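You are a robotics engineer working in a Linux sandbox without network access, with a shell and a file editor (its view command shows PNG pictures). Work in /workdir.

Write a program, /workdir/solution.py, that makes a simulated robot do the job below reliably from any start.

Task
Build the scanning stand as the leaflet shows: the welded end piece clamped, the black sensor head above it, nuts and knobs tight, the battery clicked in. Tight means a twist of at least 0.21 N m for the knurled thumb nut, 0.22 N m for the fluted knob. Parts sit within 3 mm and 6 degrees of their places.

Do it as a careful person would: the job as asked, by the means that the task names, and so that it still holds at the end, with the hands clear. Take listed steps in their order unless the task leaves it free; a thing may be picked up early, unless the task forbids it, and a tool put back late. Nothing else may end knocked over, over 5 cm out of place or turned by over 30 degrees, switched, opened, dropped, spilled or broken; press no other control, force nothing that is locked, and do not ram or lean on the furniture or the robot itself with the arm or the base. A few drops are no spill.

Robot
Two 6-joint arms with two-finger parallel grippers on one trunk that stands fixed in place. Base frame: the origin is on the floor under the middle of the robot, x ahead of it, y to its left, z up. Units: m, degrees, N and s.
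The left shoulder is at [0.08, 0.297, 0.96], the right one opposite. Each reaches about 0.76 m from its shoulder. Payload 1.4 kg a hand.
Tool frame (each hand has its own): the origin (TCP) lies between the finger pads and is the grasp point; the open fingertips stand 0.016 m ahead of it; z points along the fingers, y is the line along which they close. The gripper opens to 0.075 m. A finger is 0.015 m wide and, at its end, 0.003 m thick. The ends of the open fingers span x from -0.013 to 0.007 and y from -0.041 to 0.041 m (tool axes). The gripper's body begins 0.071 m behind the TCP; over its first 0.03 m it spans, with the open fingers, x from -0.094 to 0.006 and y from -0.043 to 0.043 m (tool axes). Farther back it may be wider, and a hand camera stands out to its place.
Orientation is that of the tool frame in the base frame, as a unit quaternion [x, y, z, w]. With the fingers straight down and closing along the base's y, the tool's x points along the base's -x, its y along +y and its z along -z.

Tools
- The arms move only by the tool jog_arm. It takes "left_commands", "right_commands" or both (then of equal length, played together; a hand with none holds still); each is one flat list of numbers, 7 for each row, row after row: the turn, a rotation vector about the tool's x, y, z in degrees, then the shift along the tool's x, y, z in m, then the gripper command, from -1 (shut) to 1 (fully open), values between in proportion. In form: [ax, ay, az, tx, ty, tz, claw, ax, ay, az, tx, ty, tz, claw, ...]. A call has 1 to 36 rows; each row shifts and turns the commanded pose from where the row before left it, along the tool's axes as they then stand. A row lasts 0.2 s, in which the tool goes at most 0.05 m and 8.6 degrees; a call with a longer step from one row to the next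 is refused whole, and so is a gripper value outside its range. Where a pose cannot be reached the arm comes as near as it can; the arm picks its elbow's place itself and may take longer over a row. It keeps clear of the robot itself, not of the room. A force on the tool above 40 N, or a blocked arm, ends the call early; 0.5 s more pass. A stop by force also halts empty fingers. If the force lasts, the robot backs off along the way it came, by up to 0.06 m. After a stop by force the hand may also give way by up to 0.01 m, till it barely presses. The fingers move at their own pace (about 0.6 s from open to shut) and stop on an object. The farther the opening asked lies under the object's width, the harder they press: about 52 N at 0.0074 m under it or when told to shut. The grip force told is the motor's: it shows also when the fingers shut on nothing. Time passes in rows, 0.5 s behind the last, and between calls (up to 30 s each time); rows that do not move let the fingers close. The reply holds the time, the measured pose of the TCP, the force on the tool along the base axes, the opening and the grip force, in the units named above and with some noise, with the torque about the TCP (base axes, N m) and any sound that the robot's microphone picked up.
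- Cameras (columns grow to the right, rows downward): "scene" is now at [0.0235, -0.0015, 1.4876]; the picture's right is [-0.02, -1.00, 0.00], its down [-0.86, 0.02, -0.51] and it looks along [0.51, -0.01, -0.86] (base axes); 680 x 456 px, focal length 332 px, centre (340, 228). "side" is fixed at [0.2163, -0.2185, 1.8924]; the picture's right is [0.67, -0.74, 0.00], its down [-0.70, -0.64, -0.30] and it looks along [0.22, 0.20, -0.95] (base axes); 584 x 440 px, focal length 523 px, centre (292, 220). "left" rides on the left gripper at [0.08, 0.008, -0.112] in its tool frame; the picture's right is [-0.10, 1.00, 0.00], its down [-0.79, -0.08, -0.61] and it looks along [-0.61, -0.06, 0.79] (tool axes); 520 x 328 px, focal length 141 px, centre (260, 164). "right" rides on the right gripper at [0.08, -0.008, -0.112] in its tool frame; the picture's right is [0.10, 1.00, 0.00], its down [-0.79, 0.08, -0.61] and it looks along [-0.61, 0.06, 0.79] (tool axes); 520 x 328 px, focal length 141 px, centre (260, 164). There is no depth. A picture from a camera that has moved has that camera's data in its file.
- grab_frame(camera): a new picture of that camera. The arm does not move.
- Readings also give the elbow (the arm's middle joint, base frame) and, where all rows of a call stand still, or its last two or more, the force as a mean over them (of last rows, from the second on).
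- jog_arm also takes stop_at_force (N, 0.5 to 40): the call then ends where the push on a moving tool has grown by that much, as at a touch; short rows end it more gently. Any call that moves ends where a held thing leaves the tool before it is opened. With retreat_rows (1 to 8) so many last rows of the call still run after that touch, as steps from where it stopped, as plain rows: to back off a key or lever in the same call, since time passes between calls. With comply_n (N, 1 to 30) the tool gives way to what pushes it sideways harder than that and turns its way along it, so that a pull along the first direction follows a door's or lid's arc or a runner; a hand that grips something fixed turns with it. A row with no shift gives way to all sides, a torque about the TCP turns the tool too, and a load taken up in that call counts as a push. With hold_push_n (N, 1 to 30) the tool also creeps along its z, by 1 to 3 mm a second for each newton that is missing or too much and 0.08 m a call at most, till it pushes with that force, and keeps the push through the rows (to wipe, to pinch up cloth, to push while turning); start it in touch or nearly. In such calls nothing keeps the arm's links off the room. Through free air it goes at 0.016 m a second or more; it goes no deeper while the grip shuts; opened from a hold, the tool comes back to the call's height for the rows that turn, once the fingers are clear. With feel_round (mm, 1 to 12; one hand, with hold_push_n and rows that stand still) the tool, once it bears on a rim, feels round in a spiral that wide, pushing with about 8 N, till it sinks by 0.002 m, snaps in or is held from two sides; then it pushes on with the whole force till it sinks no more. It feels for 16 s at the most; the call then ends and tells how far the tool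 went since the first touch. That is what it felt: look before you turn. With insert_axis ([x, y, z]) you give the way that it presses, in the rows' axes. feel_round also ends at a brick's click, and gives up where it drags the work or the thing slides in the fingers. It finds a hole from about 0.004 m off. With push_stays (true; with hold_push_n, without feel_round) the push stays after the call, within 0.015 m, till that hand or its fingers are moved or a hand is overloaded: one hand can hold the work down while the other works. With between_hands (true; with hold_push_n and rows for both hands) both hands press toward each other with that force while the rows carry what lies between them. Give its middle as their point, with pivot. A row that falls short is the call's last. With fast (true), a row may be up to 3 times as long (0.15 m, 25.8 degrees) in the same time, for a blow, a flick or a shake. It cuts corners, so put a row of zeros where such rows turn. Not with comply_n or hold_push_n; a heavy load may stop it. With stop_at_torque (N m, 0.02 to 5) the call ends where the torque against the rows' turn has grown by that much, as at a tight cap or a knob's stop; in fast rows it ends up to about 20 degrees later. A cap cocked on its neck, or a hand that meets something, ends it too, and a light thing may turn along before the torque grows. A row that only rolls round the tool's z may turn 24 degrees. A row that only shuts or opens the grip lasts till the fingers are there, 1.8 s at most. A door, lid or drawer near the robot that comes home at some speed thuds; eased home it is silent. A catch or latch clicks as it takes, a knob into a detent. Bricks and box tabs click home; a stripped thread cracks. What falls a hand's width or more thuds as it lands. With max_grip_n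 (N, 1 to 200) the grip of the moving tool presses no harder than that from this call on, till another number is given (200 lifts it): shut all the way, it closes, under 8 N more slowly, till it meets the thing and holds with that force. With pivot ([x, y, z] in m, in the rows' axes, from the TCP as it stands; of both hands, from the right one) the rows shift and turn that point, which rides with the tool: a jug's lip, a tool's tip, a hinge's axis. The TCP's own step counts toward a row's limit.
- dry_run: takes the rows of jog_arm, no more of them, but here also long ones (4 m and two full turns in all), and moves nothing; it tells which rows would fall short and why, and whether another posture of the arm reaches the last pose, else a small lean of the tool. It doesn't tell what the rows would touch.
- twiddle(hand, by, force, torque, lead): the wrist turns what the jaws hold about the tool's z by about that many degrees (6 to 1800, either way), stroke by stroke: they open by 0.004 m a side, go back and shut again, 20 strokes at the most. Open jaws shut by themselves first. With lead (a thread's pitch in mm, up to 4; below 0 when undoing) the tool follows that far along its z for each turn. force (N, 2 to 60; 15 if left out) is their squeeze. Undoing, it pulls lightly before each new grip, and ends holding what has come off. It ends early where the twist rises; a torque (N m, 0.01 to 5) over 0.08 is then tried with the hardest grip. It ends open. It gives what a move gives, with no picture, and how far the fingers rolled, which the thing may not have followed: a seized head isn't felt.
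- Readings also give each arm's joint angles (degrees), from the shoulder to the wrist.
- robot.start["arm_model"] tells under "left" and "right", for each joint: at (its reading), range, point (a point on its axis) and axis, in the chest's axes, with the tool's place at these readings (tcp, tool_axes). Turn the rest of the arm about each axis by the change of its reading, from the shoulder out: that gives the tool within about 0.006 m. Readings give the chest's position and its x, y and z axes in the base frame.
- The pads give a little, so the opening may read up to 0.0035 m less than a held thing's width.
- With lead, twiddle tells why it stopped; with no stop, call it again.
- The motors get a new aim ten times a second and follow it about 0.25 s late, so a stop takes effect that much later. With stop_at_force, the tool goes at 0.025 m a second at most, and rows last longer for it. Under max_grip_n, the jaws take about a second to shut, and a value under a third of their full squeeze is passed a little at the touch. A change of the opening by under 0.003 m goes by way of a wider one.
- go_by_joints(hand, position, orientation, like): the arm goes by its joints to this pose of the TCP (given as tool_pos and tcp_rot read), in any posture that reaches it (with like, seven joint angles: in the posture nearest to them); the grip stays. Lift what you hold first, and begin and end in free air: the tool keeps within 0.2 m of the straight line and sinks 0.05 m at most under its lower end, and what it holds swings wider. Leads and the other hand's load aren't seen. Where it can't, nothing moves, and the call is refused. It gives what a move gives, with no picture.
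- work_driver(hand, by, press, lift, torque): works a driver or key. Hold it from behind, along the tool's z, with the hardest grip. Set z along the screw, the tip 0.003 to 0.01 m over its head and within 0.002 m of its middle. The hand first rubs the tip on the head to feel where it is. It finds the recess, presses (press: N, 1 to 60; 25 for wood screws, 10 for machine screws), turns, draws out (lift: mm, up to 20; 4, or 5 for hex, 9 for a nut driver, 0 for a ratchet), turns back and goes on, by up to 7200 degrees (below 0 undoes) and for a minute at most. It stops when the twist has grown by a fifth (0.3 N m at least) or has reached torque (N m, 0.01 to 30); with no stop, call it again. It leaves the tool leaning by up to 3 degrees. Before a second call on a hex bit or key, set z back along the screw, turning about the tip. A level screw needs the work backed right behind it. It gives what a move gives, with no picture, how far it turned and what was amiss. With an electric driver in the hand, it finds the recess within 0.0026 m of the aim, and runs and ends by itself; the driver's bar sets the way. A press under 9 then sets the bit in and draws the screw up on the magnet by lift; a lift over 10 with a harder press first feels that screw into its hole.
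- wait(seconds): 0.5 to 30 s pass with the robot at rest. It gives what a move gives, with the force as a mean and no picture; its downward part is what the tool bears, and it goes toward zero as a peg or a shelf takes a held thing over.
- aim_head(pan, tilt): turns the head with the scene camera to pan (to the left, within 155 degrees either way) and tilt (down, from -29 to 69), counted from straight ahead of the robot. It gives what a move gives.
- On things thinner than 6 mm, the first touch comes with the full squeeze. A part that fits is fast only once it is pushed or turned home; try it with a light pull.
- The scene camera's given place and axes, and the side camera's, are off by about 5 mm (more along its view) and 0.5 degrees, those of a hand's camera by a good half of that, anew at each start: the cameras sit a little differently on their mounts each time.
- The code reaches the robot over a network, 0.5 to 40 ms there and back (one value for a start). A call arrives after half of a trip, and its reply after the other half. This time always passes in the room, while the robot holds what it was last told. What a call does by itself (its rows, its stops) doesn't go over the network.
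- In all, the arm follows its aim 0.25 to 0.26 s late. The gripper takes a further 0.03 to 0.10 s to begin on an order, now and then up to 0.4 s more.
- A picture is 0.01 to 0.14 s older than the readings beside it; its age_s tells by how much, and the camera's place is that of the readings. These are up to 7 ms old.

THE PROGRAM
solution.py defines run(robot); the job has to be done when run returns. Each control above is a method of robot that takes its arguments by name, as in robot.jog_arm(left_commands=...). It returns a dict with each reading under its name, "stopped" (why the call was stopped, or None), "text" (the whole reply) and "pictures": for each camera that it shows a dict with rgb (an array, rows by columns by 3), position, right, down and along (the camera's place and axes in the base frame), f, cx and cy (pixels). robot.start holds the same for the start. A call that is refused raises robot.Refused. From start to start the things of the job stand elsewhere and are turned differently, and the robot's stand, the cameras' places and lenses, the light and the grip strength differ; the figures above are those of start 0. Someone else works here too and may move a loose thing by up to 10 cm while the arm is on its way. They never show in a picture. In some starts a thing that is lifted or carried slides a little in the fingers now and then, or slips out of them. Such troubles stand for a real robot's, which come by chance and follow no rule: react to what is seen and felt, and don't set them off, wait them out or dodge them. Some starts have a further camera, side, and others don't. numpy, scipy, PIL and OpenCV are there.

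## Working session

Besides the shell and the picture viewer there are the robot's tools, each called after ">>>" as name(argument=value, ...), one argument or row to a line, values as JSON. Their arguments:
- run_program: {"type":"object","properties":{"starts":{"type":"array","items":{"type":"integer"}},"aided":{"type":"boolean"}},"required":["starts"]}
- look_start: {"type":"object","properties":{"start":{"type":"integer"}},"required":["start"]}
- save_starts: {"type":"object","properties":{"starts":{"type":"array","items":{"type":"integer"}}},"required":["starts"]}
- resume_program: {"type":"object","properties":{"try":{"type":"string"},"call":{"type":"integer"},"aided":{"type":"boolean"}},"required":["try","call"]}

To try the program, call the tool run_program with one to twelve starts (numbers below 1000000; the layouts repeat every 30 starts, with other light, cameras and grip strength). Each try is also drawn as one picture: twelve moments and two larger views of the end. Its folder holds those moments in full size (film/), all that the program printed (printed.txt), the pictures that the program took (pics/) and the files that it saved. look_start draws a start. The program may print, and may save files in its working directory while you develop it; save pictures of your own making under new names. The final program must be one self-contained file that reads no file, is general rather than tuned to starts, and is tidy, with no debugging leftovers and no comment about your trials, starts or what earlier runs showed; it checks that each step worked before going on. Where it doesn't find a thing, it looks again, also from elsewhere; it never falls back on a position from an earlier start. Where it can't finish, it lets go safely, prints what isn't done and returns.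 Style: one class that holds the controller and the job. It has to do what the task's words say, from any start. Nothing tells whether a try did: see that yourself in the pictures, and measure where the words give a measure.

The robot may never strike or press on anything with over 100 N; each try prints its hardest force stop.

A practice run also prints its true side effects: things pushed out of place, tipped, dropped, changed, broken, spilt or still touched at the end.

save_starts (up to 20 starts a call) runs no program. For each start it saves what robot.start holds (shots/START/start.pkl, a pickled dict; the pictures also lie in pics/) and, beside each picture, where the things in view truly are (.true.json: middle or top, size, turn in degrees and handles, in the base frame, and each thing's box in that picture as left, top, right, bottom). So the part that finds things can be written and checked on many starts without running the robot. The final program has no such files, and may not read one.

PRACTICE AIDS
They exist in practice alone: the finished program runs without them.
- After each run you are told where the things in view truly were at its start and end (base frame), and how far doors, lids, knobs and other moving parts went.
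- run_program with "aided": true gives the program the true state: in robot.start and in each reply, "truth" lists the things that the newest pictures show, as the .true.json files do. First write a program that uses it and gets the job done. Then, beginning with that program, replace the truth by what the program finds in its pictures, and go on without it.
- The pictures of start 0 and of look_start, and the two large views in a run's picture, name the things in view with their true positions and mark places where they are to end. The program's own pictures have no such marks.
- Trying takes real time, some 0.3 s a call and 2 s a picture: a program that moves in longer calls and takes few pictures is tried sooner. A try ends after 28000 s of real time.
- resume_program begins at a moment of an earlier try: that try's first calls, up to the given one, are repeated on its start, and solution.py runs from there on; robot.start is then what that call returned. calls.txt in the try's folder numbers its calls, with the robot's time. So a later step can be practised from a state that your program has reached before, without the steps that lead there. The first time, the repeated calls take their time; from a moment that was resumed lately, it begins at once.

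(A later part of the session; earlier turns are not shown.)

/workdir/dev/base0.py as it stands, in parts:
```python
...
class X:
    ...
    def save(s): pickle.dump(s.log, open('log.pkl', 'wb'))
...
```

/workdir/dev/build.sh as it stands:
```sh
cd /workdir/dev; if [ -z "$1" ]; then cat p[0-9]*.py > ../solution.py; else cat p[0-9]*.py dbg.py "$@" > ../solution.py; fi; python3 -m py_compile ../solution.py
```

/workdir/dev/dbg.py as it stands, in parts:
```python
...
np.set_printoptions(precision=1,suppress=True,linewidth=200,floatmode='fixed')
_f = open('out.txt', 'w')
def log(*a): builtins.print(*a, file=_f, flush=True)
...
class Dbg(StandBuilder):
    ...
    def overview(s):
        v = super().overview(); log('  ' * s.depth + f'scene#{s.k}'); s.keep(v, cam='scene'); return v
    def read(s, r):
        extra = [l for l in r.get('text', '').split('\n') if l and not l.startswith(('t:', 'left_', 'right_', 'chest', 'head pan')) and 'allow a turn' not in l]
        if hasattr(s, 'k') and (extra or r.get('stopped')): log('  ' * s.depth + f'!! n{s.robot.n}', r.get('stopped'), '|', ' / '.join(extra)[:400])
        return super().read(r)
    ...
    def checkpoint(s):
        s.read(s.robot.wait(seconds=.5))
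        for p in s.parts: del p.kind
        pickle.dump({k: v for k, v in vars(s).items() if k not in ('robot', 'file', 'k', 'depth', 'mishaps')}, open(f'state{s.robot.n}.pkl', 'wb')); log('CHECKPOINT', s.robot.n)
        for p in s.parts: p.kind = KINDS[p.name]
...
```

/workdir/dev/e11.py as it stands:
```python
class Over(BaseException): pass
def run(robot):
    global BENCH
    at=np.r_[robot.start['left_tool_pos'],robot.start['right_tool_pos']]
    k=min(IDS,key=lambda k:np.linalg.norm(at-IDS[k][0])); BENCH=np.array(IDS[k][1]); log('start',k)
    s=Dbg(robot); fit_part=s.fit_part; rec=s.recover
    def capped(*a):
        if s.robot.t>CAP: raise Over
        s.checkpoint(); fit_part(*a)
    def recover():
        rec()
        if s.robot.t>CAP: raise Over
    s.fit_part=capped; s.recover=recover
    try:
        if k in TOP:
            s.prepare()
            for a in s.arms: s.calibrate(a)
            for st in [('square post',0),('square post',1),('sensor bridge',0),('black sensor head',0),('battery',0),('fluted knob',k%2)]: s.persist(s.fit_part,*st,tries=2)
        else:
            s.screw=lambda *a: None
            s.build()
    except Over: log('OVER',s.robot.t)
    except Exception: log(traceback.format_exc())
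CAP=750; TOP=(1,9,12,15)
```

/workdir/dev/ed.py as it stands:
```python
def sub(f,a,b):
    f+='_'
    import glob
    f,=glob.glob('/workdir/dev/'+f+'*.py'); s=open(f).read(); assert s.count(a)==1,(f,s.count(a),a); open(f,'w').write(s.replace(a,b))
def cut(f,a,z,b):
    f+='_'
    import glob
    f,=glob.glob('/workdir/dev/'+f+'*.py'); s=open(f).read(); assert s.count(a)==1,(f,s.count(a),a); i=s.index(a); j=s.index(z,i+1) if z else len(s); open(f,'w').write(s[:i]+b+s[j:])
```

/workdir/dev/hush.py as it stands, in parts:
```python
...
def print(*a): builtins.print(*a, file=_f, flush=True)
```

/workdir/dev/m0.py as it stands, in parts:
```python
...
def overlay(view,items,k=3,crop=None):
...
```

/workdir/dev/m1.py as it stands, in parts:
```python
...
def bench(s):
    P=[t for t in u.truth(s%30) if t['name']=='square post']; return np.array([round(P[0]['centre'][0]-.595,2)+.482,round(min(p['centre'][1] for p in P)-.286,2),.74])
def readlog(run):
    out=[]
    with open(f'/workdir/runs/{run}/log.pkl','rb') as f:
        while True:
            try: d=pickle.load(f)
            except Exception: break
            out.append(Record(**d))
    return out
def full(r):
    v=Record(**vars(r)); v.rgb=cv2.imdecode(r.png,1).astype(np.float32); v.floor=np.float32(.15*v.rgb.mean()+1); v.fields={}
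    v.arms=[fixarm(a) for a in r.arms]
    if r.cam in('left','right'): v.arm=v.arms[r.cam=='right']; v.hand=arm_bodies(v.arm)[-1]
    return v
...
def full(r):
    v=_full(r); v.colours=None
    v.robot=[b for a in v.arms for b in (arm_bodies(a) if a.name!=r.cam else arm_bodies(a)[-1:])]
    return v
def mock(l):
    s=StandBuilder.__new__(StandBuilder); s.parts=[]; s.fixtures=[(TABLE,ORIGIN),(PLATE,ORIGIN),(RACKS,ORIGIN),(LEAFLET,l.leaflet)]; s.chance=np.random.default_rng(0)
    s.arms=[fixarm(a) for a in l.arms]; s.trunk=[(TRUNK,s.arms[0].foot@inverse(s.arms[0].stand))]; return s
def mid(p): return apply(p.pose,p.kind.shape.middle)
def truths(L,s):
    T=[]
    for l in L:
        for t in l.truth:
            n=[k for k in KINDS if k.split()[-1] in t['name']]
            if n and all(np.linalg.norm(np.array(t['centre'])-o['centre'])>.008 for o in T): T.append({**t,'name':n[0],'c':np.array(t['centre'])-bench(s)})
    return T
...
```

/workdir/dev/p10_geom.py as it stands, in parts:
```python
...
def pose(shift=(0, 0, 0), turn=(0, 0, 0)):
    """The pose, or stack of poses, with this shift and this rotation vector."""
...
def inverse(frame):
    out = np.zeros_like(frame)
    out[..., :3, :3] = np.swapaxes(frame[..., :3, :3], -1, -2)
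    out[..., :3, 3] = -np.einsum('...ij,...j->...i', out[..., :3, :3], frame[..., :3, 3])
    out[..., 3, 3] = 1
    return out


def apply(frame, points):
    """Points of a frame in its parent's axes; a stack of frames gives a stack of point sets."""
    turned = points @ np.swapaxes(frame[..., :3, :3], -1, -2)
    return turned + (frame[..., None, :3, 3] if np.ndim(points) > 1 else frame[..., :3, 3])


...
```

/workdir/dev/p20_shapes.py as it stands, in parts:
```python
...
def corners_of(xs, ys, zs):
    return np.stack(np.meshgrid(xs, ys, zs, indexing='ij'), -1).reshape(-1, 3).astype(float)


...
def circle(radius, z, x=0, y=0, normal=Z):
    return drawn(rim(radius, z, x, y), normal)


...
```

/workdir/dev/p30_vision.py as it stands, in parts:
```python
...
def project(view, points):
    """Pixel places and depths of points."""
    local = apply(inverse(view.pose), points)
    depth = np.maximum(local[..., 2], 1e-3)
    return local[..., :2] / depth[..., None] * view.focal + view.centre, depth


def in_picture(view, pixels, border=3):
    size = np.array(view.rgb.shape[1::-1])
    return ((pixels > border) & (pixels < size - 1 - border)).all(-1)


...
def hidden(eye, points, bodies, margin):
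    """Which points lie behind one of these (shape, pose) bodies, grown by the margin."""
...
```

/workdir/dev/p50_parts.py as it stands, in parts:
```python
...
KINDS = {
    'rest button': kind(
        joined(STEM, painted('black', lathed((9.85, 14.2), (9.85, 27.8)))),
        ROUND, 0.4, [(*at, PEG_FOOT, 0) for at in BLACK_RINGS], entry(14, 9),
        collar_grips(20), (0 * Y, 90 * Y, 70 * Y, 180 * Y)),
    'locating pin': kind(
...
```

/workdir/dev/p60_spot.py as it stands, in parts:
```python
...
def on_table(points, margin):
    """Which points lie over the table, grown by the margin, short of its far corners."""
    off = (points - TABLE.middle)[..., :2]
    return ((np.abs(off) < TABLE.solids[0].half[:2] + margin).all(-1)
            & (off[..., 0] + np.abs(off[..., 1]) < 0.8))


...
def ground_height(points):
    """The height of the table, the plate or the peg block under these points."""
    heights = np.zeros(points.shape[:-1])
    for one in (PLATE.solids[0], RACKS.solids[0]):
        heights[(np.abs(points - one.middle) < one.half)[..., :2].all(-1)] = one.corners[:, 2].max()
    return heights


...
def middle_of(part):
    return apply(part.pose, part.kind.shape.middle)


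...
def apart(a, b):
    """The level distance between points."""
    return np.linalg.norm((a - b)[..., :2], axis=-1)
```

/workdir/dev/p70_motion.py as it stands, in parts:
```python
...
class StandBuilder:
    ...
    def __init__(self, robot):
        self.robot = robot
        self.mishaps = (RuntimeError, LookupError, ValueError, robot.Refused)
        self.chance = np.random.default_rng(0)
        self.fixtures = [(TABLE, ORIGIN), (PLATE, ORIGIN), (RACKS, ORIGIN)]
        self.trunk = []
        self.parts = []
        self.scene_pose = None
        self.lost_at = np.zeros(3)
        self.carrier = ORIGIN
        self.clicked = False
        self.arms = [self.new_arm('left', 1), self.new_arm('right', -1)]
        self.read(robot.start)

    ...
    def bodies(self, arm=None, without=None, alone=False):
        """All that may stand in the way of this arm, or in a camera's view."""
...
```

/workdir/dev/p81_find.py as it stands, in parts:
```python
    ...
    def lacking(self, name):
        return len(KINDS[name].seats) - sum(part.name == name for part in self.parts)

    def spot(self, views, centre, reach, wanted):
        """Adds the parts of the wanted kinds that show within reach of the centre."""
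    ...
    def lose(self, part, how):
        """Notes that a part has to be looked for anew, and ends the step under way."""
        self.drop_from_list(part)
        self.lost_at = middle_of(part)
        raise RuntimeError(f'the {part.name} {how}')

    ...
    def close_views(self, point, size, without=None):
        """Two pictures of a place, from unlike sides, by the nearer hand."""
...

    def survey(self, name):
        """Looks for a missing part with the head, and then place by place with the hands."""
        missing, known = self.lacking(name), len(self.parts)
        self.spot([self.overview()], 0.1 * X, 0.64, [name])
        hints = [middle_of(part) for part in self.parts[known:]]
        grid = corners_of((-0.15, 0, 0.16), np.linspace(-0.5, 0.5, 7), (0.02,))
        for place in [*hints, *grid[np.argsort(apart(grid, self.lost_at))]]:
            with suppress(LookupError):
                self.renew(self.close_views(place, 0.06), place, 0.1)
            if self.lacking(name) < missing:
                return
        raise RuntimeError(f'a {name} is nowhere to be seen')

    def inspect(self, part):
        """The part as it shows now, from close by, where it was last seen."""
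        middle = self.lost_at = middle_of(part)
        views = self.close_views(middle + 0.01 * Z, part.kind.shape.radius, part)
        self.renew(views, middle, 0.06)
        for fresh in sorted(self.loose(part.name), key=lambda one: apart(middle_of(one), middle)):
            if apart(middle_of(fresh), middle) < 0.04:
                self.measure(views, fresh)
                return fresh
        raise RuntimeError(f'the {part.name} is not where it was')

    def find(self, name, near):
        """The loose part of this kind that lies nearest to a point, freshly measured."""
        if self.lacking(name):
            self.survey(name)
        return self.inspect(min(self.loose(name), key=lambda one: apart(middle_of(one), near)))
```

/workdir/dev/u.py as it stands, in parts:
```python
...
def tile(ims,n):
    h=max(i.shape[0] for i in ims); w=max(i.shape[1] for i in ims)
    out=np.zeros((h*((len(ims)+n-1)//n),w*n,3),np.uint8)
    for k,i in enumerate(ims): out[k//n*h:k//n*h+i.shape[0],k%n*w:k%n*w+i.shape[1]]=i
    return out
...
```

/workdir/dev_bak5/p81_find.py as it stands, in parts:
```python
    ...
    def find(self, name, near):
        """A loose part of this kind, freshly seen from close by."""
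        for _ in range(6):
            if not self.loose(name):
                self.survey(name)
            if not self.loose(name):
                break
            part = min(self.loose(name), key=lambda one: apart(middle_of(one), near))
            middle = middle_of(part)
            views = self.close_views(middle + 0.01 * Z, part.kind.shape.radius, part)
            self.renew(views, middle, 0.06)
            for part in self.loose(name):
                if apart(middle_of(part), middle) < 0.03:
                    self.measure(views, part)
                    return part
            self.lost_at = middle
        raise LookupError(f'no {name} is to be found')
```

```bash
cd /workdir && for s in 0 3 4 19 21 24 27; do echo == $s; sed '/^Traceback/,$d' runs/027_start$s/out.txt | grep -v "look#\|scene#\|calibrate\|^start" | cut -c1-130 | head -12; done; cd dev; cat > an42.py <<'E'
exec(open('m1.py').read())
run=sys.argv[1]; s=int(run.split('start')[1]); P=np.array(eval(sys.argv[2]))-bench(s)
L=readlog(run); ims=[]
for k,l in enumerate(L):
    loc=apply(inverse(l.pose),P)
    if l.cam=='scene' and k==0 or np.linalg.norm(loc)<.3 and loc[2]>.1 and abs(loc[1]/loc[2])<1.0 and k>14:
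        v=full(l); im=overlay(v,[],6 if l.cam=='scene' else 3,(P,120)); cv2.putText(im,str(k),(5,20),0,.7,(255,0,255),2); cv2.circle(im,(120,120),30,(255,0,255)); ims.append(im)
u.save('a',u.tile(ims[:15],5))
E
OMP_NUM_THREADS=1 python3 an42.py 027_start24 "[0.665, 0.392, 0.761]"
```

```text
== 0
survey n54 t127 rest button
survey n55 t127 reference target
== 3
survey n53 t113 rest button
== 4
survey n53 t113 strap clamp
== 19
survey n54 t122 locating pin
== 21
survey n54 t124 rest button
== 24
survey n54 t132 locating pin
  RAISED survey RuntimeError('a locating pin is nowhere to be seen') 
recover n195 t407 
survey n198 t411 locating pin
== 27
```

View /workdir/v/a.png

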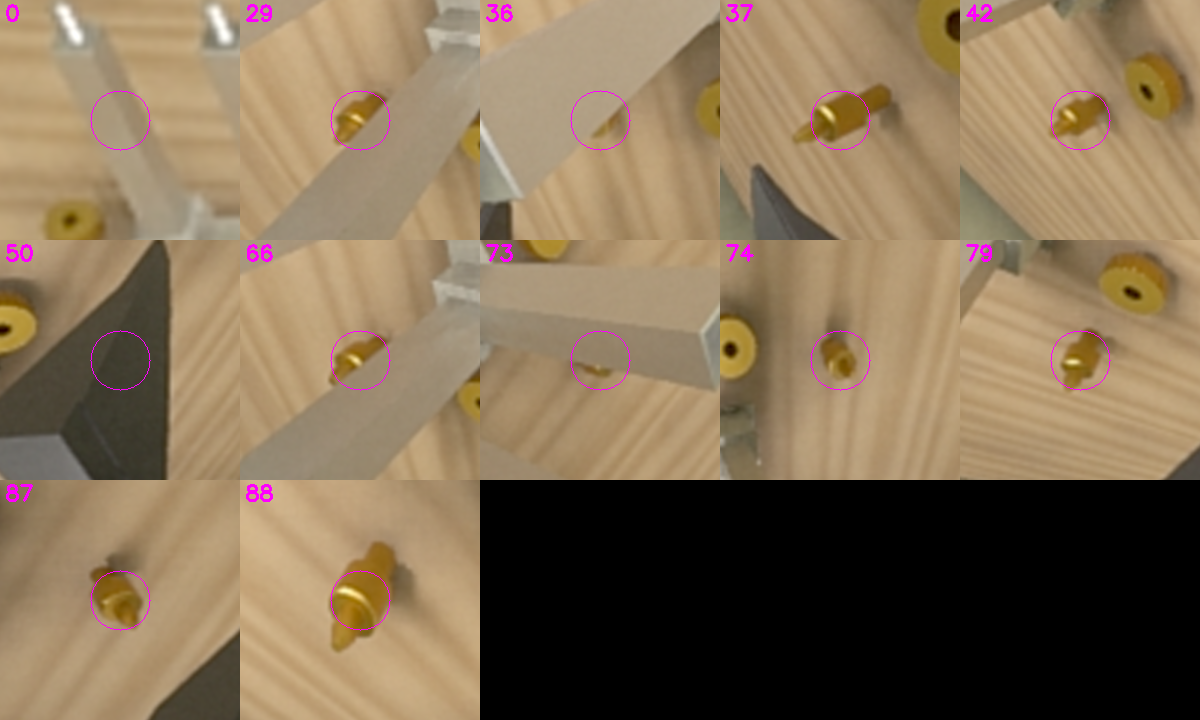

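```bash
cd /workdir/dev && cat > /tmp/e.py <<'E'
from ed import *
cut('p81','    def survey(self, name):','    def inspect(self, part):','''    def survey(self, name):
        """Looks for a missing part with the head, then with the hands where least has been seen."""
        spots = corners_of(np.arange(-0.21, 0.36, 0.02), np.arange(-0.6, 0.61, 0.02), (0.01,))
        spots[:, 2] += ground_height(spots)
        spots = spots[on_table(spots, 0)
                      & ~hidden(self.scene_pose[:3, 3], spots, self.fixtures[3:], 0)]
        doubt, missing = 1.0 + 5 * (apart(spots, self.lost_at) < 0.12), self.lacking(name)
        views, centre, reach = [self.overview()], 0.1 * X, 0.64
        for _ in range(16):
            for view in views:
                known = len(self.parts)
                self.spot([view], centre, reach, [name])
                for hint in self.parts[known:]:
                    with suppress(LookupError):
                        self.inspect(hint)
                if self.lacking(name) < missing:
                    return
                doubt[in_picture(view, project(view, spots)[0]) & (apart(spots, centre) < reach)
                      & ~hidden(view.pose[:3, 3], spots, self.bodies(alone=True) + view.robot,
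                                0.004)] *= 0.15
            centre = spots[np.argmax((apart(spots[:, None], spots) < 0.08) @ doubt)]
            doubt[apart(spots, centre) < 0.08] *= 0.3
            views, reach = [], 0.2
            with suppress(LookupError):
                views = self.close_views(centre + 0.01 * Z, 0.06)
        raise LookupError(f'a {name} is nowhere to be seen')

''')
sub('p81',"raise RuntimeError(f'the {part.name} is not where it was')","raise LookupError(f'the {part.name} is not where it was')")
sub('p81',"        middle = self.lost_at = middle_of(part)\n","        middle = middle_of(part)\n")
sub('p81',"        raise LookupError(f'the {part.name} is not where","        self.lost_at = middle\n        raise LookupError(f'the {part.name} is not where")
sub('p70',"self.lost_at = np.zeros(3)","self.lost_at = np.full(3, np.inf)")
s=open('dbg.py').read().replace("'depth', 'mishaps')","'depth', 'mishaps') and not callable(v)"); open('dbg.py','w').write(s)
E
PYTHONPATH=. python3 /tmp/e.py; grep -n "callable(v)" dbg.py | cut -c1-200; cat fake.py | head -60; cat > an43.py <<'E'
exec(open('m1.py').read())
for s in (0,3,4,10,19,21,24,27):
    L=readlog(f'027_start{s}'); T=truths(L,s); l=L[1]; b=mock(l); b.parts=[Record(name=n,kind=KINDS[n],pose=F,seat=None) for n,F,_ in l.parts]
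    miss=[(t['name'],(t['c']*1e3).round()) for t in T if not any(p.name==t['name'] and apart(mid(p),t['c'])<.025 for p in b.parts)]
    ph=[(p.name,(mid(p)*1e3).round()) for p in b.parts if not any(p.name==t['name'] and apart(mid(p),t['c'])<.025 for t in T)]
    v=full(L[0]); spots = corners_of(np.arange(-0.21, 0.36, 0.02), np.arange(-0.6, 0.61, 0.02), (0.01,)); spots[:, 2] += ground_height(spots)
    spots = spots[on_table(spots, 0)& ~hidden(v.pose[:3, 3], spots, b.fixtures[3:], 0)]; doubt=np.ones(len(spots))
    doubt[in_picture(v, project(v, spots)[0]) & (apart(spots, .1*X) < .64)& ~hidden(v.pose[:3, 3], spots, b.bodies(alone=True) + v.robot,0.004)] *= 0.15
    C=[]
    for _ in range(6):
        c = spots[np.argmax((apart(spots[:, None], spots) < 0.08) @ doubt)]; doubt[apart(spots,c)<.2]*=.15; C.append((c[:2]*100).round().astype(int).tolist())
    print(s,'miss',miss,'phantom',ph,C)
E
OMP_NUM_THREADS=1 python3 an43.py
```

```text
72:        pickle.dump({k: v for k, v in vars(s).items() if k not in ('robot', 'file', 'k', 'depth', 'mishaps') and not callable(v)}, open(f'state{s.robot.n}.pkl', 'wb')); log('CHECKPOINT', s.robot.n)
# crude offline stand-in: follows commands exactly, returns stored pictures (smoke tests only)
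import sys,os,pickle,numpy as np,u
from scipy.spatial.transform import Rotation
os.makedirs('/tmp/f',exist_ok=True); os.chdir('/tmp/f'); sys.path.insert(0,'/workdir'); import solution as S
class Fake:
    Refused=ValueError
    def __init__(s):
        s.start=u.load(3); s.L=pickle.load(open('/workdir/runs/006_start3/log.pkl','rb')); s.gap=dict(left=.075,right=.075)
        s.T={h:S.pose(s.start[h+'_tool_pos'],Rotation.from_quat(s.start[h+'_tcp_rot']).as_rotvec(degrees=True)) for h in('left','right')}
    def reply(s):
        r=dict(s.start)
        for h,k in(('left',1),('right',-1)):
            q=S.joints_for(S.pose((-.06,-.3*k,-.96))@s.T[h]); r[h+'_joint angles']=np.insert(q*(-k,1,1,1,k,k)+(0,0,90,90,90,0),2,0).tolist(); r[h+'_tool_pos']=s.T[h][:3,3].tolist(); r[h+'_finger_gap']=s.gap[h]
        return r
    def jog_arm(s,**k):
        for h in s.T:
            for r in np.reshape(k.get(h+'_commands',[]),(-1,7)): s.T[h]=s.T[h]@S.pose(r[3:6],r[:3]); s.gap[h]=.075*(r[6]+1)/2
        return s.reply()
    def go_by_joints(s,hand,position,orientation,like=None): s.T[hand]=S.pose(position,Rotation.from_quat(orientation).as_rotvec(degrees=True)); return s.reply()
    def aim_head(s,**k): return s.reply()
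    def grab_frame(s,camera): return dict(pictures={camera:s.L[0]['pic'] if camera=='scene' else s.start['pictures'][camera]},truth=s.L[0]['truth'])
_l=S.StandBuilder.learn
S.StandBuilder.learn=lambda self,arm,view,screens,shape,cf,far=False:_l(self,arm,view,screens,shape,cf,False) or True
S.run(Fake())
0 miss [('rest button', array([-219.00,  -14.00,   14.00])), ('rest button', array([  17.00,  181.00,   14.00])), ('reference target', array([-174.00,  289.00,   28.00]))] phantom [('battery', array([ 200.00, -296.00,   14.00])), ('fluted knob', array([  84.00, -292.00,   11.00])), ('fluted knob', array([ 222.00, -402.00,   11.00]))] [[-13, 6], [19, 36], [-13, -22], [-1, -46], [23, -34], [-5, 34]]
3 miss [('rest button', array([ 146.00,  139.00,   14.00]))] phantom [('battery', array([ 131.00, -363.00,   14.00])), ('fluted knob', array([  32.00, -359.00,   11.00])), ('fluted knob', array([ -15.00, -473.00,   11.00]))] [[27, -32], [-13, 6], [19, 36], [-13, -20], [-5, 34], [1, -42]]
4 miss [('strap clamp', array([ 191.00,  360.00,    6.00]))] phantom [('battery', array([  49.00, -404.00,   14.00])), ('fluted knob', array([ 120.00, -460.00,   11.00])), ('fluted knob', array([ 210.00, -238.00,   11.00]))] [[19, 38], [7, -30], [15, 2], [-13, 12], [-13, -12], [-7, 38]]
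10 miss [('knurled thumb nut', array([ 167.00,  314.00,    8.00])), ('welded end piece', array([-114.00, -374.00,   21.00])), ('square post', array([  68.00,  510.00,   92.00]))] phantom [('battery', array([ 169.00, -314.00,   14.00])), ('fluted knob', array([ 101.00, -322.00,   11.00])), ('fluted knob', array([  25.00, -240.00,   14.00]))] [[-3, -18], [-13, 8], [19, 36], [-7, 46], [17, -36], [-17, -54]]
19 miss [('locating pin', array([ 163.00,  248.00,   21.00]))] phantom [('battery', array([ 104.00, -247.00,   14.00])), ('fluted knob', array([  50.00, -497.00,   11.00])), ('fluted knob', array([ 156.00,   19.00,   11.00]))] [[3, -20], [-13, 8], [21, 34], [-3, 34], [-15, -38], [-15, 56]]
21 miss [('rest button', array([ 168.00,  194.00,   14.00]))] phantom [('battery', array([  93.00, -422.00,   14.00])), ('fluted knob', array([ -14.00, -415.00,   11.00])), ('fluted knob', array([  54.00, -340.00,   11.00]))] [[-15, -12], [19, 36], [-11, -42], [-3, 16], [-9, 42], [15, -42]]
24 miss [('locating pin', array([ 183.00,  392.00,   21.00]))] phantom [('battery', array([ 219.00, -375.00,   14.00])), ('fluted knob', array([  60.00, -238.00,   11.00])), ('fluted knob', array([ -65.00, -313.00,   11.00]))] [[-13, 6], [17, 36], [-3, -26], [-5, -52], [25, -36], [-3, 28]]
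27 miss [('reference target', array([ 143.00,  112.00,   28.00]))] phantom [('battery', array([ 132.00, -167.00,   14.00])), ('fluted knob', array([  59.00, -399.00,   11.00])), ('reference target', array([ 169.00,  111.00,   22.00])), ('fluted knob', array([ 148.00, -277.00,   11.00]))] [[5, -28], [-13, 6], [21, 36], [-3, 34], [-17, 54], [-17, -54]]
```

```bash
cd /workdir/dev && cat > /tmp/e.py <<'E'
from ed import *
sub('p81',"np.arange(-0.6, 0.61, 0.02), (0.01,))","np.arange(-0.6, 0.61, 0.02), (0.02,))")
sub('p81',"self.close_views(centre + 0.01 * Z, 0.06)","self.close_views(centre, 0.06)")
s=open('dbg.py').read().replace("log('CHECKPOINT', s.robot.n)","log('CHECKPOINT', s.robot.n, f'real {time.time() - T0:.0f} cpu {time.process_time():.0f}')").replace("_f = open(","T0 = time.time(); _f = open("); open('dbg.py','w').write(s)
E
PYTHONPATH=. python3 /tmp/e.py; sed -i 's/CAP=750/CAP=600/' e11.py; sh build.sh ids.py e11.py; ls -l --time-style=full-iso ../runs/027_start*/{solution.py,film.png} | awk '{print $7,$9}' | cut -c1-8,19- | sort | awk 'NR<3||NR>12'
```

```text
00:00:00 ../runs/027_start0/film.png
00:00:00 ../runs/027_start1/film.png
18:50:09 ../runs/027_start15/solution.py
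18:50:11 ../runs/027_start1/solution.py
18:50:12 ../runs/027_start0/solution.py
18:50:25 ../runs/027_start12/solution.py
18:51:57 ../runs/027_start9/solution.py
18:52:05 ../runs/027_start3/solution.py
18:52:06 ../runs/027_start19/solution.py
18:52:08 ../runs/027_start27/solution.py
18:52:42 ../runs/027_start24/solution.py
18:52:55 ../runs/027_start4/solution.py
18:52:58 ../runs/027_start10/solution.py
18:53:11 ../runs/027_start21/solution.py
```

>>> run_program(
  starts=[1,9,12,15,3,4,10,21,24,27],
  aided=true,
)

```text
start 1: the program ran to its end; ended at 629 s after 443 calls; force stops 0; side effects: none; picture: runs/028_start1/film.png
truly, at the start (base frame, m): rest button middle [0.265, 0.123, 0.754], turned -148.0 degrees; rest button middle [0.358, 0.453, 0.754], turned 86.0 degrees; rest button middle [0.462, 0.491, 0.754], turned -93.0 degrees; locating pin middle [0.399, 0.476, 0.761], turned 137.0 degrees; locating pin middle [0.324, 0.186, 0.761], turned 11.0 degrees; reference target middle [0.518, 0.325, 0.768], turned -163.0 degrees; reference target middle [0.52, 0.227, 0.768], turned 118.0 degrees; welded end piece middle [0.366, -0.265, 0.761], turned 62.0 degrees; strap clamp middle [0.277, 0.414, 0.746], turned 101.0 degrees; strap clamp middle [0.492, 0.395, 0.754], turned 77.0 degrees; square post middle [0.595, 0.35, 0.83], turned -90.0 degrees; square post middle [0.595, 0.286, 0.83], turned -90.0 degrees; sensor bridge middle [0.326, 0.0, 0.762], turned -90.0 degrees; black sensor head middle [0.505, -0.295, 0.78], turned 130.0 degrees; knurled thumb nut middle [0.284, 0.212, 0.748], turned 173.0 degrees; knurled thumb nut middle [0.428, 0.412, 0.748], turned -81.0 degrees
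truly, at the end (base frame, m): rest button middle [0.265, 0.123, 0.754], turned -148.0 degrees; rest button middle [0.358, 0.453, 0.754], turned 86.0 degrees; rest button middle [0.462, 0.491, 0.754], turned -93.0 degrees; locating pin middle [0.399, 0.476, 0.761], turned 137.0 degrees; locating pin middle [0.324, 0.186, 0.761], turned 11.0 degrees; reference target middle [0.518, 0.325, 0.768], turned -163.0 degrees; reference target middle [0.52, 0.227, 0.768], turned 118.0 degrees; welded end piece middle [0.366, -0.265, 0.761], turned 62.0 degrees; strap clamp middle [0.277, 0.414, 0.746], turned 101.0 degrees; strap clamp middle [0.492, 0.395, 0.754], turned 77.0 degrees; square post middle [0.482, 0.148, 0.848], turned -90.0 degrees; square post middle [0.482, -0.148, 0.848], turned 180.0 degrees; sensor bridge middle [0.482, 0.0, 0.922], turned -90.0 degrees; black sensor head middle [0.482, 0.0, 0.94], turned -91.0 degrees; knurled thumb nut middle [0.284, 0.212, 0.748], turned 173.0 degrees; knurled thumb nut middle [0.428, 0.412, 0.748], turned -81.0 degrees
Mishap: the black sensor head does not sit in its place.
Mishap: the black sensor head does not sit in its place.

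start 9: the program ran to its end; ended at 626 s after 419 calls; force stops 0; side effects: none; picture: runs/028_start9/film.png
truly, at the start (base frame, m): rest button middle [0.319, 0.471, 0.754], turned 7.0 degrees; rest button middle [0.502, 0.262, 0.754], turned -151.0 degrees; rest button middle [0.579, 0.23, 0.754], turned 176.0 degrees; locating pin middle [0.542, 0.431, 0.761], turned -114.0 degrees; locating pin middle [0.49, 0.196, 0.761], turned -163.0 degrees; reference target middle [0.531, 0.512, 0.768], turned 40.0 degrees; reference target middle [0.655, 0.144, 0.768], turned 24.0 degrees; welded end piece middle [0.388, -0.374, 0.761], turned -24.0 degrees; strap clamp middle [0.488, 0.355, 0.754], turned -150.0 degrees; strap clamp middle [0.567, 0.375, 0.754], turned -90.0 degrees; square post middle [0.645, 0.35, 0.83], turned -90.0 degrees; square post middle [0.645, 0.286, 0.83], turned -90.0 degrees; sensor bridge middle [0.376, 0.0, 0.762], turned -90.0 degrees; black sensor head middle [0.488, -0.217, 0.78], turned 60.0 degrees; knurled thumb nut middle [0.328, 0.241, 0.748], turned 153.0 degrees; knurled thumb nut middle [0.568, 0.29, 0.748], turned 24.0 degrees
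truly, at the end (base frame, m): rest button middle [0.319, 0.471, 0.754], turned 7.0 degrees; rest button middle [0.502, 0.262, 0.754], turned -151.0 degrees; rest button middle [0.579, 0.23, 0.754], turned 176.0 degrees; locating pin middle [0.542, 0.431, 0.761], turned -114.0 degrees; locating pin middle [0.49, 0.196, 0.761], turned -163.0 degrees; reference target middle [0.531, 0.512, 0.768], turned 40.0 degrees; reference target middle [0.655, 0.144, 0.768], turned 24.0 degrees; welded end piece middle [0.388, -0.374, 0.761], turned -24.0 degrees; strap clamp middle [0.488, 0.355, 0.754], turned -150.0 degrees; strap clamp middle [0.567, 0.375, 0.754], turned -90.0 degrees; square post middle [0.645, 0.35, 0.83], turned -90.0 degrees; square post middle [0.532, -0.148, 0.848], turned -90.0 degrees; sensor bridge middle [0.454, -0.04, 0.77], turned -101.0 degrees; black sensor head middle [0.688, -0.099, 0.765], turned 88.0 degrees; knurled thumb nut middle [0.328, 0.241, 0.748], turned 153.0 degrees; knurled thumb nut middle [0.568, 0.29, 0.748], turned 24.0 degrees
Mishap: the left arm does not reach so far.
Mishap: the left arm does not reach so far.
Mishap: the sensor bridge slipped out of the fingers.
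Mishap: the sensor bridge does not sit in its place.
Mishap: the black sensor head does not sit in its place.
Mishap: the black sensor head is not where it was.
Mishap: the right arm fell short of its way.
Mishap: the battery is not where it was.
Mishap: the fluted knob has been moved.
Mishap: the fluted knob does not sit in its place.

start 12: the program ran to its end; ended at 578 s after 386 calls; force stops 0; side effects: ss battery on the floor; picture: runs/028_start12/film.png
truly, at the start (base frame, m): rest button middle [0.473, 0.548, 0.754], turned -180.0 degrees; rest button middle [0.443, 0.3, 0.754], turned -76.0 degrees; rest button middle [0.537, 0.376, 0.754], turned -133.0 degrees; locating pin middle [0.586, 0.516, 0.761], turned -57.0 degrees; locating pin middle [0.598, 0.328, 0.761], turned -148.0 degrees; reference target middle [0.362, 0.58, 0.768], turned -38.0 degrees; reference target middle [0.361, 0.199, 0.763], turned 133.0 degrees; welded end piece middle [0.336, -0.284, 0.761], turned -19.0 degrees; strap clamp middle [0.288, 0.353, 0.746], turned -159.0 degrees; strap clamp middle [0.517, 0.32, 0.746], turned -62.0 degrees; square post middle [0.595, 0.45, 0.83], turned -90.0 degrees; square post middle [0.595, 0.386, 0.83], turned -90.0 degrees; sensor bridge middle [0.326, 0.1, 0.762], turned -90.0 degrees; black sensor head middle [0.584, -0.266, 0.78], turned 107.0 degrees; knurled thumb nut middle [0.273, 0.439, 0.748], turned -108.0 degrees; knurled thumb nut middle [0.611, 0.231, 0.748], turned 33.0 degrees
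truly, at the end (base frame, m): rest button middle [0.473, 0.548, 0.754], turned -180.0 degrees; rest button middle [0.443, 0.3, 0.754], turned -76.0 degrees; rest button middle [0.537, 0.376, 0.754], turned -133.0 degrees; locating pin middle [0.586, 0.516, 0.761], turned -57.0 degrees; locating pin middle [0.598, 0.328, 0.761], turned -148.0 degrees; reference target middle [0.362, 0.58, 0.768], turned -38.0 degrees; reference target middle [0.334, 0.167, 0.755], turned 24.0 degrees; welded end piece middle [0.336, -0.284, 0.761], turned -19.0 degrees; strap clamp middle [0.288, 0.353, 0.746], turned -159.0 degrees; strap clamp middle [0.517, 0.32, 0.746], turned -62.0 degrees; square post middle [0.595, 0.45, 0.83], turned -90.0 degrees; square post middle [0.418, -0.16, 0.749], turned -66.0 degrees; sensor bridge middle [0.521, 0.061, 0.78], turned -87.0 degrees; black sensor head middle [0.424, 0.043, 0.802], turned -107.0 degrees; knurled thumb nut middle [0.273, 0.439, 0.748], turned -108.0 degrees; knurled thumb nut middle [0.611, 0.231, 0.748], turned 33.0 degrees
Mishap: the left arm does not reach so far.
Mishap: the left arm does not reach so far.
Mishap: the sensor bridge does not sit in its place.
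Mishap: the sensor bridge is not where it was.
Mishap: the black sensor head does not sit in its place.
Mishap: the black sensor head is not where it was.
Mishap: the battery has been moved.
Mishap: the left arm fell short of its way.
Mishap: the fluted knob does not sit in its place.
Mishap: the fluted knob is not where it was.

start 15: the program ran to its end; ended at 739 s after 513 calls; force stops 0; side effects: none; picture: runs/028_start15/film.png
truly, at the start (base frame, m): rest button middle [0.326, 0.326, 0.754], turned 126.0 degrees; rest button middle [0.558, 0.325, 0.754], turned 104.0 degrees; rest button middle [0.385, 0.254, 0.754], turned -154.0 degrees; locating pin middle [0.594, 0.321, 0.761], turned 87.0 degrees; locating pin middle [0.507, 0.308, 0.761], turned -53.0 degrees; reference target middle [0.364, 0.492, 0.768], turned 17.0 degrees; reference target middle [0.489, 0.259, 0.768], turned -21.0 degrees; welded end piece middle [0.394, -0.247, 0.761], turned -178.0 degrees; strap clamp middle [0.465, 0.378, 0.756], turned -29.0 degrees; strap clamp middle [0.555, 0.388, 0.753], turned -96.0 degrees; square post middle [0.645, 0.4, 0.83], turned -90.0 degrees; square post middle [0.645, 0.336, 0.83], turned -90.0 degrees; sensor bridge middle [0.376, 0.05, 0.762], turned -90.0 degrees; black sensor head middle [0.442, -0.397, 0.78], turned -24.0 degrees; knurled thumb nut middle [0.542, 0.537, 0.748], turned 25.0 degrees; knurled thumb nut middle [0.79, 0.339, 0.748], turned 29.0 degrees
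truly, at the end (base frame, m): rest button middle [0.326, 0.326, 0.754], turned 126.0 degrees; rest button middle [0.558, 0.325, 0.754], turned 104.0 degrees; rest button middle [0.385, 0.254, 0.754], turned -154.0 degrees; locating pin middle [0.594, 0.321, 0.761], turned 87.0 degrees; locating pin middle [0.507, 0.308, 0.761], turned -53.0 degrees; reference target middle [0.489, 0.259, 0.768], turned -21.0 degrees; welded end piece middle [0.394, -0.247, 0.761], turned -178.0 degrees; strap clamp middle [0.465, 0.378, 0.756], turned -29.0 degrees; strap clamp middle [0.555, 0.388, 0.753], turned -96.0 degrees; square post middle [0.532, 0.198, 0.848], turned -90.0 degrees; square post middle [0.532, -0.098, 0.848], turned -90.0 degrees; sensor bridge middle [0.532, 0.051, 0.922], turned -90.0 degrees; black sensor head middle [0.533, 0.051, 0.94], turned 89.0 degrees; knurled thumb nut middle [0.542, 0.537, 0.748], turned 25.0 degrees; knurled thumb nut middle [0.79, 0.339, 0.748], turned 29.0 degrees; fluted knob middle [0.607, -0.186, 0.751], turned -3.0 degrees
Mishap: the left arm does not reach so far.
Mishap: the left arm finds no free way.
Mishap: the left arm finds no free way.

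start 3: the program ran to its end; ended at 657 s after 346 calls; force stops 0; side effects: none; picture: runs/028_start3/film.png
truly, at the start (base frame, m): rest button middle [0.628, 0.139, 0.754], turned 79.0 degrees; rest button middle [0.281, 0.209, 0.754], turned -120.0 degrees; rest button middle [0.384, 0.468, 0.754], turned 6.0 degrees; locating pin middle [0.283, 0.357, 0.761], turned 149.0 degrees; locating pin middle [0.496, 0.183, 0.761], turned 146.0 degrees; reference target middle [0.522, 0.276, 0.768], turned 139.0 degrees; reference target middle [0.602, 0.21, 0.768], turned 78.0 degrees; welded end piece middle [0.36, -0.252, 0.761], turned 16.0 degrees; strap clamp middle [0.463, 0.375, 0.754], turned -90.0 degrees; strap clamp middle [0.517, 0.375, 0.754], turned -90.0 degrees; square post middle [0.595, 0.35, 0.83], turned -90.0 degrees; square post middle [0.595, 0.286, 0.83], turned -90.0 degrees; sensor bridge middle [0.326, 0.0, 0.762], turned -90.0 degrees; black sensor head middle [0.724, -0.298, 0.78], turned 104.0 degrees; knurled thumb nut middle [0.505, 0.481, 0.748], turned -153.0 degrees; knurled thumb nut middle [0.568, 0.461, 0.748], turned -45.0 degrees
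truly, at the end (base frame, m): rest button middle [0.509, -0.05, 0.762], turned 4.0 degrees; rest button middle [0.281, 0.209, 0.754], turned -120.0 degrees; rest button middle [0.384, 0.468, 0.754], turned 6.0 degrees; locating pin middle [0.283, 0.357, 0.761], turned 149.0 degrees; locating pin middle [0.496, 0.183, 0.761], turned 146.0 degrees; reference target middle [0.522, 0.276, 0.768], turned 139.0 degrees; reference target middle [0.602, 0.227, 0.75], turned 35.0 degrees; welded end piece middle [0.36, -0.252, 0.761], turned 16.0 degrees; strap clamp middle [0.463, 0.375, 0.754], turned -90.0 degrees; strap clamp middle [0.517, 0.375, 0.754], turned -90.0 degrees; square post middle [0.595, 0.35, 0.83], turned -90.0 degrees; square post middle [0.595, 0.286, 0.83], turned -90.0 degrees; sensor bridge middle [0.326, 0.0, 0.762], turned -90.0 degrees; black sensor head middle [0.724, -0.298, 0.78], turned 104.0 degrees; knurled thumb nut middle [0.505, 0.481, 0.748], turned -153.0 degrees; knurled thumb nut middle [0.568, 0.461, 0.748], turned -45.0 degrees
Mishap: a rest button is nowhere to be seen.
Mishap: the rest button has been moved.

start 4: the program ran to its end; ended at 645 s after 402 calls; force stops 0; side effects: none; picture: runs/028_start4/film.png
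truly, at the start (base frame, m): rest button middle [0.373, 0.277, 0.754], turned -63.0 degrees; rest button middle [0.269, 0.492, 0.754], turned 139.0 degrees; rest button middle [0.272, 0.115, 0.754], turned 56.0 degrees; locating pin middle [0.28, 0.232, 0.761], turned -67.0 degrees; locating pin middle [0.512, 0.561, 0.761], turned 64.0 degrees; reference target middle [0.332, 0.215, 0.768], turned -69.0 degrees; reference target middle [0.517, 0.515, 0.768], turned 101.0 degrees; welded end piece middle [0.382, -0.203, 0.761], turned 2.0 degrees; strap clamp middle [0.463, 0.475, 0.754], turned -90.0 degrees; strap clamp middle [0.673, 0.46, 0.746], turned -100.0 degrees; square post middle [0.595, 0.45, 0.83], turned -90.0 degrees; square post middle [0.595, 0.386, 0.83], turned -90.0 degrees; sensor bridge middle [0.61, 0.087, 0.748], turned 87.0 degrees; black sensor head middle [0.526, -0.181, 0.78], turned 85.0 degrees; knurled thumb nut middle [0.456, 0.338, 0.748], turned 76.0 degrees; knurled thumb nut middle [0.495, 0.406, 0.748], turned 104.0 degrees
truly, at the end (base frame, m): rest button middle [0.509, 0.15, 0.762], turned 0.0 degrees; rest button middle [0.455, 0.1, 0.762], turned 1.0 degrees; rest button middle [0.509, 0.05, 0.762], turned 138.0 degrees; locating pin middle [0.455, 0.05, 0.768], turned -109.0 degrees; locating pin middle [0.455, 0.15, 0.768], turned -104.0 degrees; reference target middle [0.332, 0.215, 0.768], turned -69.0 degrees; reference target middle [0.517, 0.515, 0.768], turned 101.0 degrees; welded end piece middle [0.482, 0.1, 0.797], turned -90.0 degrees; strap clamp middle [0.481, 0.019, 0.776], turned -90.0 degrees; strap clamp middle [0.648, 0.459, 0.746], turned -97.0 degrees; square post middle [0.595, 0.45,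 0.83], turned -90.0 degrees; square post middle [0.595, 0.386, 0.83], turned -90.0 degrees; sensor bridge middle [0.61, 0.087, 0.748], turned 87.0 degrees; black sensor head middle [0.526, -0.181, 0.78], turned 85.0 degrees; knurled thumb nut middle [0.456, 0.338, 0.748], turned 76.0 degrees; knurled thumb nut middle [0.495, 0.406, 0.748], turned 104.0 degrees
Mishap: no hand can get at the strap clamp.

start 10: the program ran to its end; ended at 631 s after 460 calls; force stops 0; side effects: none; picture: runs/028_start10/film.png
truly, at the start (base frame, m): rest button middle [0.285, 0.239, 0.754], turned -23.0 degrees; rest button middle [0.635, 0.147, 0.754], turned 103.0 degrees; rest button middle [0.487, 0.283, 0.754], turned -93.0 degrees; locating pin middle [0.447, 0.194, 0.748], turned 90.0 degrees; locating pin middle [0.591, 0.157, 0.761], turned 49.0 degrees; reference target middle [0.469, 0.233, 0.768], turned 6.0 degrees; reference target middle [0.614, 0.005, 0.768], turned -68.0 degrees; welded end piece middle [0.33, -0.349, 0.761], turned -179.0 degrees; strap clamp middle [0.395, 0.45, 0.746], turned -23.0 degrees; strap clamp middle [0.529, 0.203, 0.746], turned -18.0 degrees; square post middle [0.595, 0.3, 0.83], turned -90.0 degrees; square post middle [0.595, 0.236, 0.83], turned -90.0 degrees; sensor bridge middle [0.326, -0.05, 0.762], turned -90.0 degrees; black sensor head middle [0.424, -0.243, 0.78], turned -179.0 degrees; knurled thumb nut middle [0.396, 0.393, 0.748], turned -72.0 degrees; knurled thumb nut middle [0.649, 0.264, 0.748], turned -141.0 degrees
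truly, at the end (base frame, m): rest button middle [0.455, -0.05, 0.762], turned 16.0 degrees; rest button middle [0.509, -0.1, 0.762], turned 59.0 degrees; rest button middle [0.509, 0.0, 0.762], turned -63.0 degrees; locating pin middle [0.455, 0.0, 0.768], turned -46.0 degrees; locating pin middle [0.455, -0.1, 0.768], turned 11.0 degrees; reference target middle [0.469, 0.233, 0.768], turned 6.0 degrees; reference target middle [0.614, 0.005, 0.768], turned -68.0 degrees; welded end piece middle [0.482, -0.05, 0.797], turned -90.0 degrees; strap clamp middle [0.395, 0.45, 0.746], turned -23.0 degrees; strap clamp middle [0.529, 0.203, 0.746], turned -18.0 degrees; square post middle [0.595, 0.3, 0.83], turned -90.0 degrees; square post middle [0.595, 0.236, 0.83], turned -90.0 degrees; sensor bridge middle [0.326, -0.05, 0.762], turned -90.0 degrees; black sensor head middle [0.424, -0.243, 0.78], turned -179.0 degrees; knurled thumb nut middle [0.396, 0.393, 0.748], turned -72.0 degrees; knurled thumb nut middle [0.649, 0.264, 0.748], turned -141.0 degrees

start 21: the program ran to its end; ended at 627 s after 410 calls; force stops 0; side effects: none; picture: runs/028_start21/film.png
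truly, at the start (base frame, m): rest button middle [0.533, 0.158, 0.754], turned -102.0 degrees; rest button middle [0.7, 0.144, 0.754], turned -54.0 degrees; rest button middle [0.441, 0.152, 0.749], turned -117.0 degrees; locating pin middle [0.575, 0.225, 0.761], turned -138.0 degrees; locating pin middle [0.416, -0.15, 0.761], turned 82.0 degrees; reference target middle [0.663, 0.075, 0.768], turned -143.0 degrees; reference target middle [0.456, 0.409, 0.768], turned -64.0 degrees; welded end piece middle [0.378, -0.479, 0.761], turned -79.0 degrees; strap clamp middle [0.39, 0.395, 0.746], turned 57.0 degrees; strap clamp middle [0.619, 0.156, 0.746], turned -104.0 degrees; square post middle [0.645, 0.3, 0.83], turned -90.0 degrees; square post middle [0.645, 0.236, 0.83], turned -90.0 degrees; sensor bridge middle [0.346, -0.117, 0.762], turned -85.0 degrees; black sensor head middle [0.496, -0.294, 0.78], turned 138.0 degrees; knurled thumb nut middle [0.331, 0.225, 0.748], turned -61.0 degrees; knurled thumb nut middle [0.665, -0.002, 0.748], turned -17.0 degrees
truly, at the end (base frame, m): rest button middle [0.559, -0.1, 0.762], turned -48.0 degrees; rest button middle [0.505, -0.05, 0.762], turned -28.0 degrees; rest button middle [0.559, 0.0, 0.762], turned -15.0 degrees; locating pin middle [0.505, 0.0, 0.768], turned -144.0 degrees; locating pin middle [0.505, -0.1, 0.768], turned -146.0 degrees; reference target middle [0.663, 0.075, 0.768], turned -143.0 degrees; reference target middle [0.456, 0.409, 0.768], turned -64.0 degrees; welded end piece middle [0.532, -0.05, 0.797], turned -90.0 degrees; strap clamp middle [0.532, 0.031, 0.776], turned 90.0 degrees; strap clamp middle [0.531, -0.131, 0.776], turned -90.0 degrees; square post middle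 [0.645, 0.3, 0.83], turned -90.0 degrees; square post middle [0.645, 0.236, 0.83], turned -90.0 degrees; sensor bridge middle [0.346, -0.117, 0.762], turned -85.0 degrees; black sensor head middle [0.496, -0.294, 0.78], turned 138.0 degrees; knurled thumb nut middle [0.331, 0.225, 0.748], turned -61.0 degrees; knurled thumb nut middle [0.665, -0.002, 0.748], turned -17.0 degrees

start 24: the program ran to its end; ended at 603 s after 262 calls; force stops 0; side effects: none; picture: runs/028_start24/film.png
truly, at the start (base frame, m): rest button middle [0.525, 0.501, 0.754], turned -119.0 degrees; rest button middle [0.762, 0.227, 0.754], turned 98.0 degrees; rest button middle [0.519, 0.292, 0.754], turned -66.0 degrees; locating pin middle [0.665, 0.392, 0.761], turned 15.0 degrees; locating pin middle [0.66, 0.264, 0.761], turned 142.0 degrees; reference target middle [0.482, 0.205, 0.75], turned -140.0 degrees; reference target middle [0.39, 0.451, 0.768], turned 12.0 degrees; welded end piece middle [0.45, -0.493, 0.761], turned 86.0 degrees; strap clamp middle [0.462, 0.248, 0.746], turned -122.0 degrees; strap clamp middle [0.532, 0.199, 0.746], turned 59.0 degrees; square post middle [0.595, 0.35, 0.83], turned -90.0 degrees; square post middle [0.595, 0.286, 0.83], turned -90.0 degrees; sensor bridge middle [0.326, 0.0, 0.762], turned -90.0 degrees; black sensor head middle [0.427, -0.231, 0.78], turned 152.0 degrees; knurled thumb nut middle [0.284, 0.457, 0.748], turned -68.0 degrees; knurled thumb nut middle [0.604, 0.404, 0.748], turned 48.0 degrees
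truly, at the end (base frame, m): rest button middle [0.767, 0.234, 0.749], turned -41.0 degrees; rest button middle [0.509, -0.05, 0.762], turned 168.0 degrees; locating pin middle [0.665, 0.392, 0.761], turned 15.0 degrees; locating pin middle [0.66, 0.264, 0.761], turned 142.0 degrees; reference target middle [0.482, 0.205, 0.75], turned -140.0 degrees; welded end piece middle [0.45, -0.493, 0.761], turned 86.0 degrees; strap clamp middle [0.462, 0.248, 0.746], turned -122.0 degrees; strap clamp middle [0.532, 0.199, 0.746], turned 59.0 degrees; square post middle [0.595, 0.35, 0.83], turned -90.0 degrees; square post middle [0.595, 0.286, 0.83], turned -90.0 degrees; sensor bridge middle [0.326, 0.0, 0.762], turned -90.0 degrees; black sensor head middle [0.427, -0.231, 0.78], turned 152.0 degrees; knurled thumb nut middle [0.284, 0.457, 0.748], turned -68.0 degrees; knurled thumb nut middle [0.604, 0.404, 0.748], turned 48.0 degrees; fluted knob middle [0.541, -0.237, 0.751], turned 92.0 degrees; fluted knob middle [0.416, -0.312, 0.751], turned -98.0 degrees
Mishap: the rest button is not between the fingers.
Mishap: the rest button is not where it was.
Mishap: the rest button is not between the fingers.
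Mishap: the rest button is not where it was.
Mishap: the rest button is not where it was.

start 27: the program ran to its end; ended at 671 s after 501 calls; force stops 0; side effects: none; picture: runs/028_start27/film.png
truly, at the start (base frame, m): rest button middle [0.278, 0.286, 0.754], turned 157.0 degrees; rest button middle [0.417, 0.125, 0.754], turned 110.0 degrees; rest button middle [0.473, 0.154, 0.754], turned 45.0 degrees; locating pin middle [0.533, 0.169, 0.761], turned 30.0 degrees; locating pin middle [0.517, 0.401, 0.761], turned -160.0 degrees; reference target middle [0.692, 0.243, 0.768], turned 52.0 degrees; reference target middle [0.625, 0.012, 0.768], turned 120.0 degrees; welded end piece middle [0.362, -0.37, 0.761], turned 108.0 degrees; strap clamp middle [0.334, 0.395, 0.746], turned -68.0 degrees; strap clamp middle [0.591, 0.109, 0.746], turned -94.0 degrees; square post middle [0.595, 0.25, 0.83], turned -90.0 degrees; square post middle [0.595, 0.186, 0.83], turned -90.0 degrees; sensor bridge middle [0.326, -0.1, 0.762], turned -90.0 degrees; black sensor head middle [0.509, -0.361, 0.78], turned 34.0 degrees; knurled thumb nut middle [0.45, 0.384, 0.748], turned 70.0 degrees; knurled thumb nut middle [0.759, 0.152, 0.748], turned 4.0 degrees
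truly, at the end (base frame, m): rest button middle [0.455, -0.1, 0.762], turned -168.0 degrees; rest button middle [0.509, -0.15, 0.762], turned 50.0 degrees; rest button middle [0.509, -0.05, 0.762], turned -64.0 degrees; locating pin middle [0.455, -0.15, 0.768], turned -65.0 degrees; locating pin middle [0.455, -0.05, 0.768], turned 56.0 degrees; reference target middle [0.692, 0.243, 0.768], turned 52.0 degrees; reference target middle [0.625, 0.012, 0.768], turned 120.0 degrees; welded end piece middle [0.356, -0.37, 0.761], turned 68.0 degrees; strap clamp middle [0.334, 0.395, 0.746], turned -68.0 degrees; strap clamp middle [0.591, 0.109, 0.746], turned -94.0 degrees; square post middle [0.595, 0.25, 0.83], turned -90.0 degrees; square post middle [0.595, 0.186, 0.83], turned -90.0 degrees; sensor bridge middle [0.326, -0.1, 0.762], turned -90.0 degrees; black sensor head middle [0.509, -0.361, 0.78], turned 34.0 degrees; knurled thumb nut middle [0.45, 0.384, 0.748], turned 70.0 degrees; knurled thumb nut middle [0.759, 0.152, 0.748], turned 4.0 degrees
Mishap: the welded end piece does not go into its seat.
```

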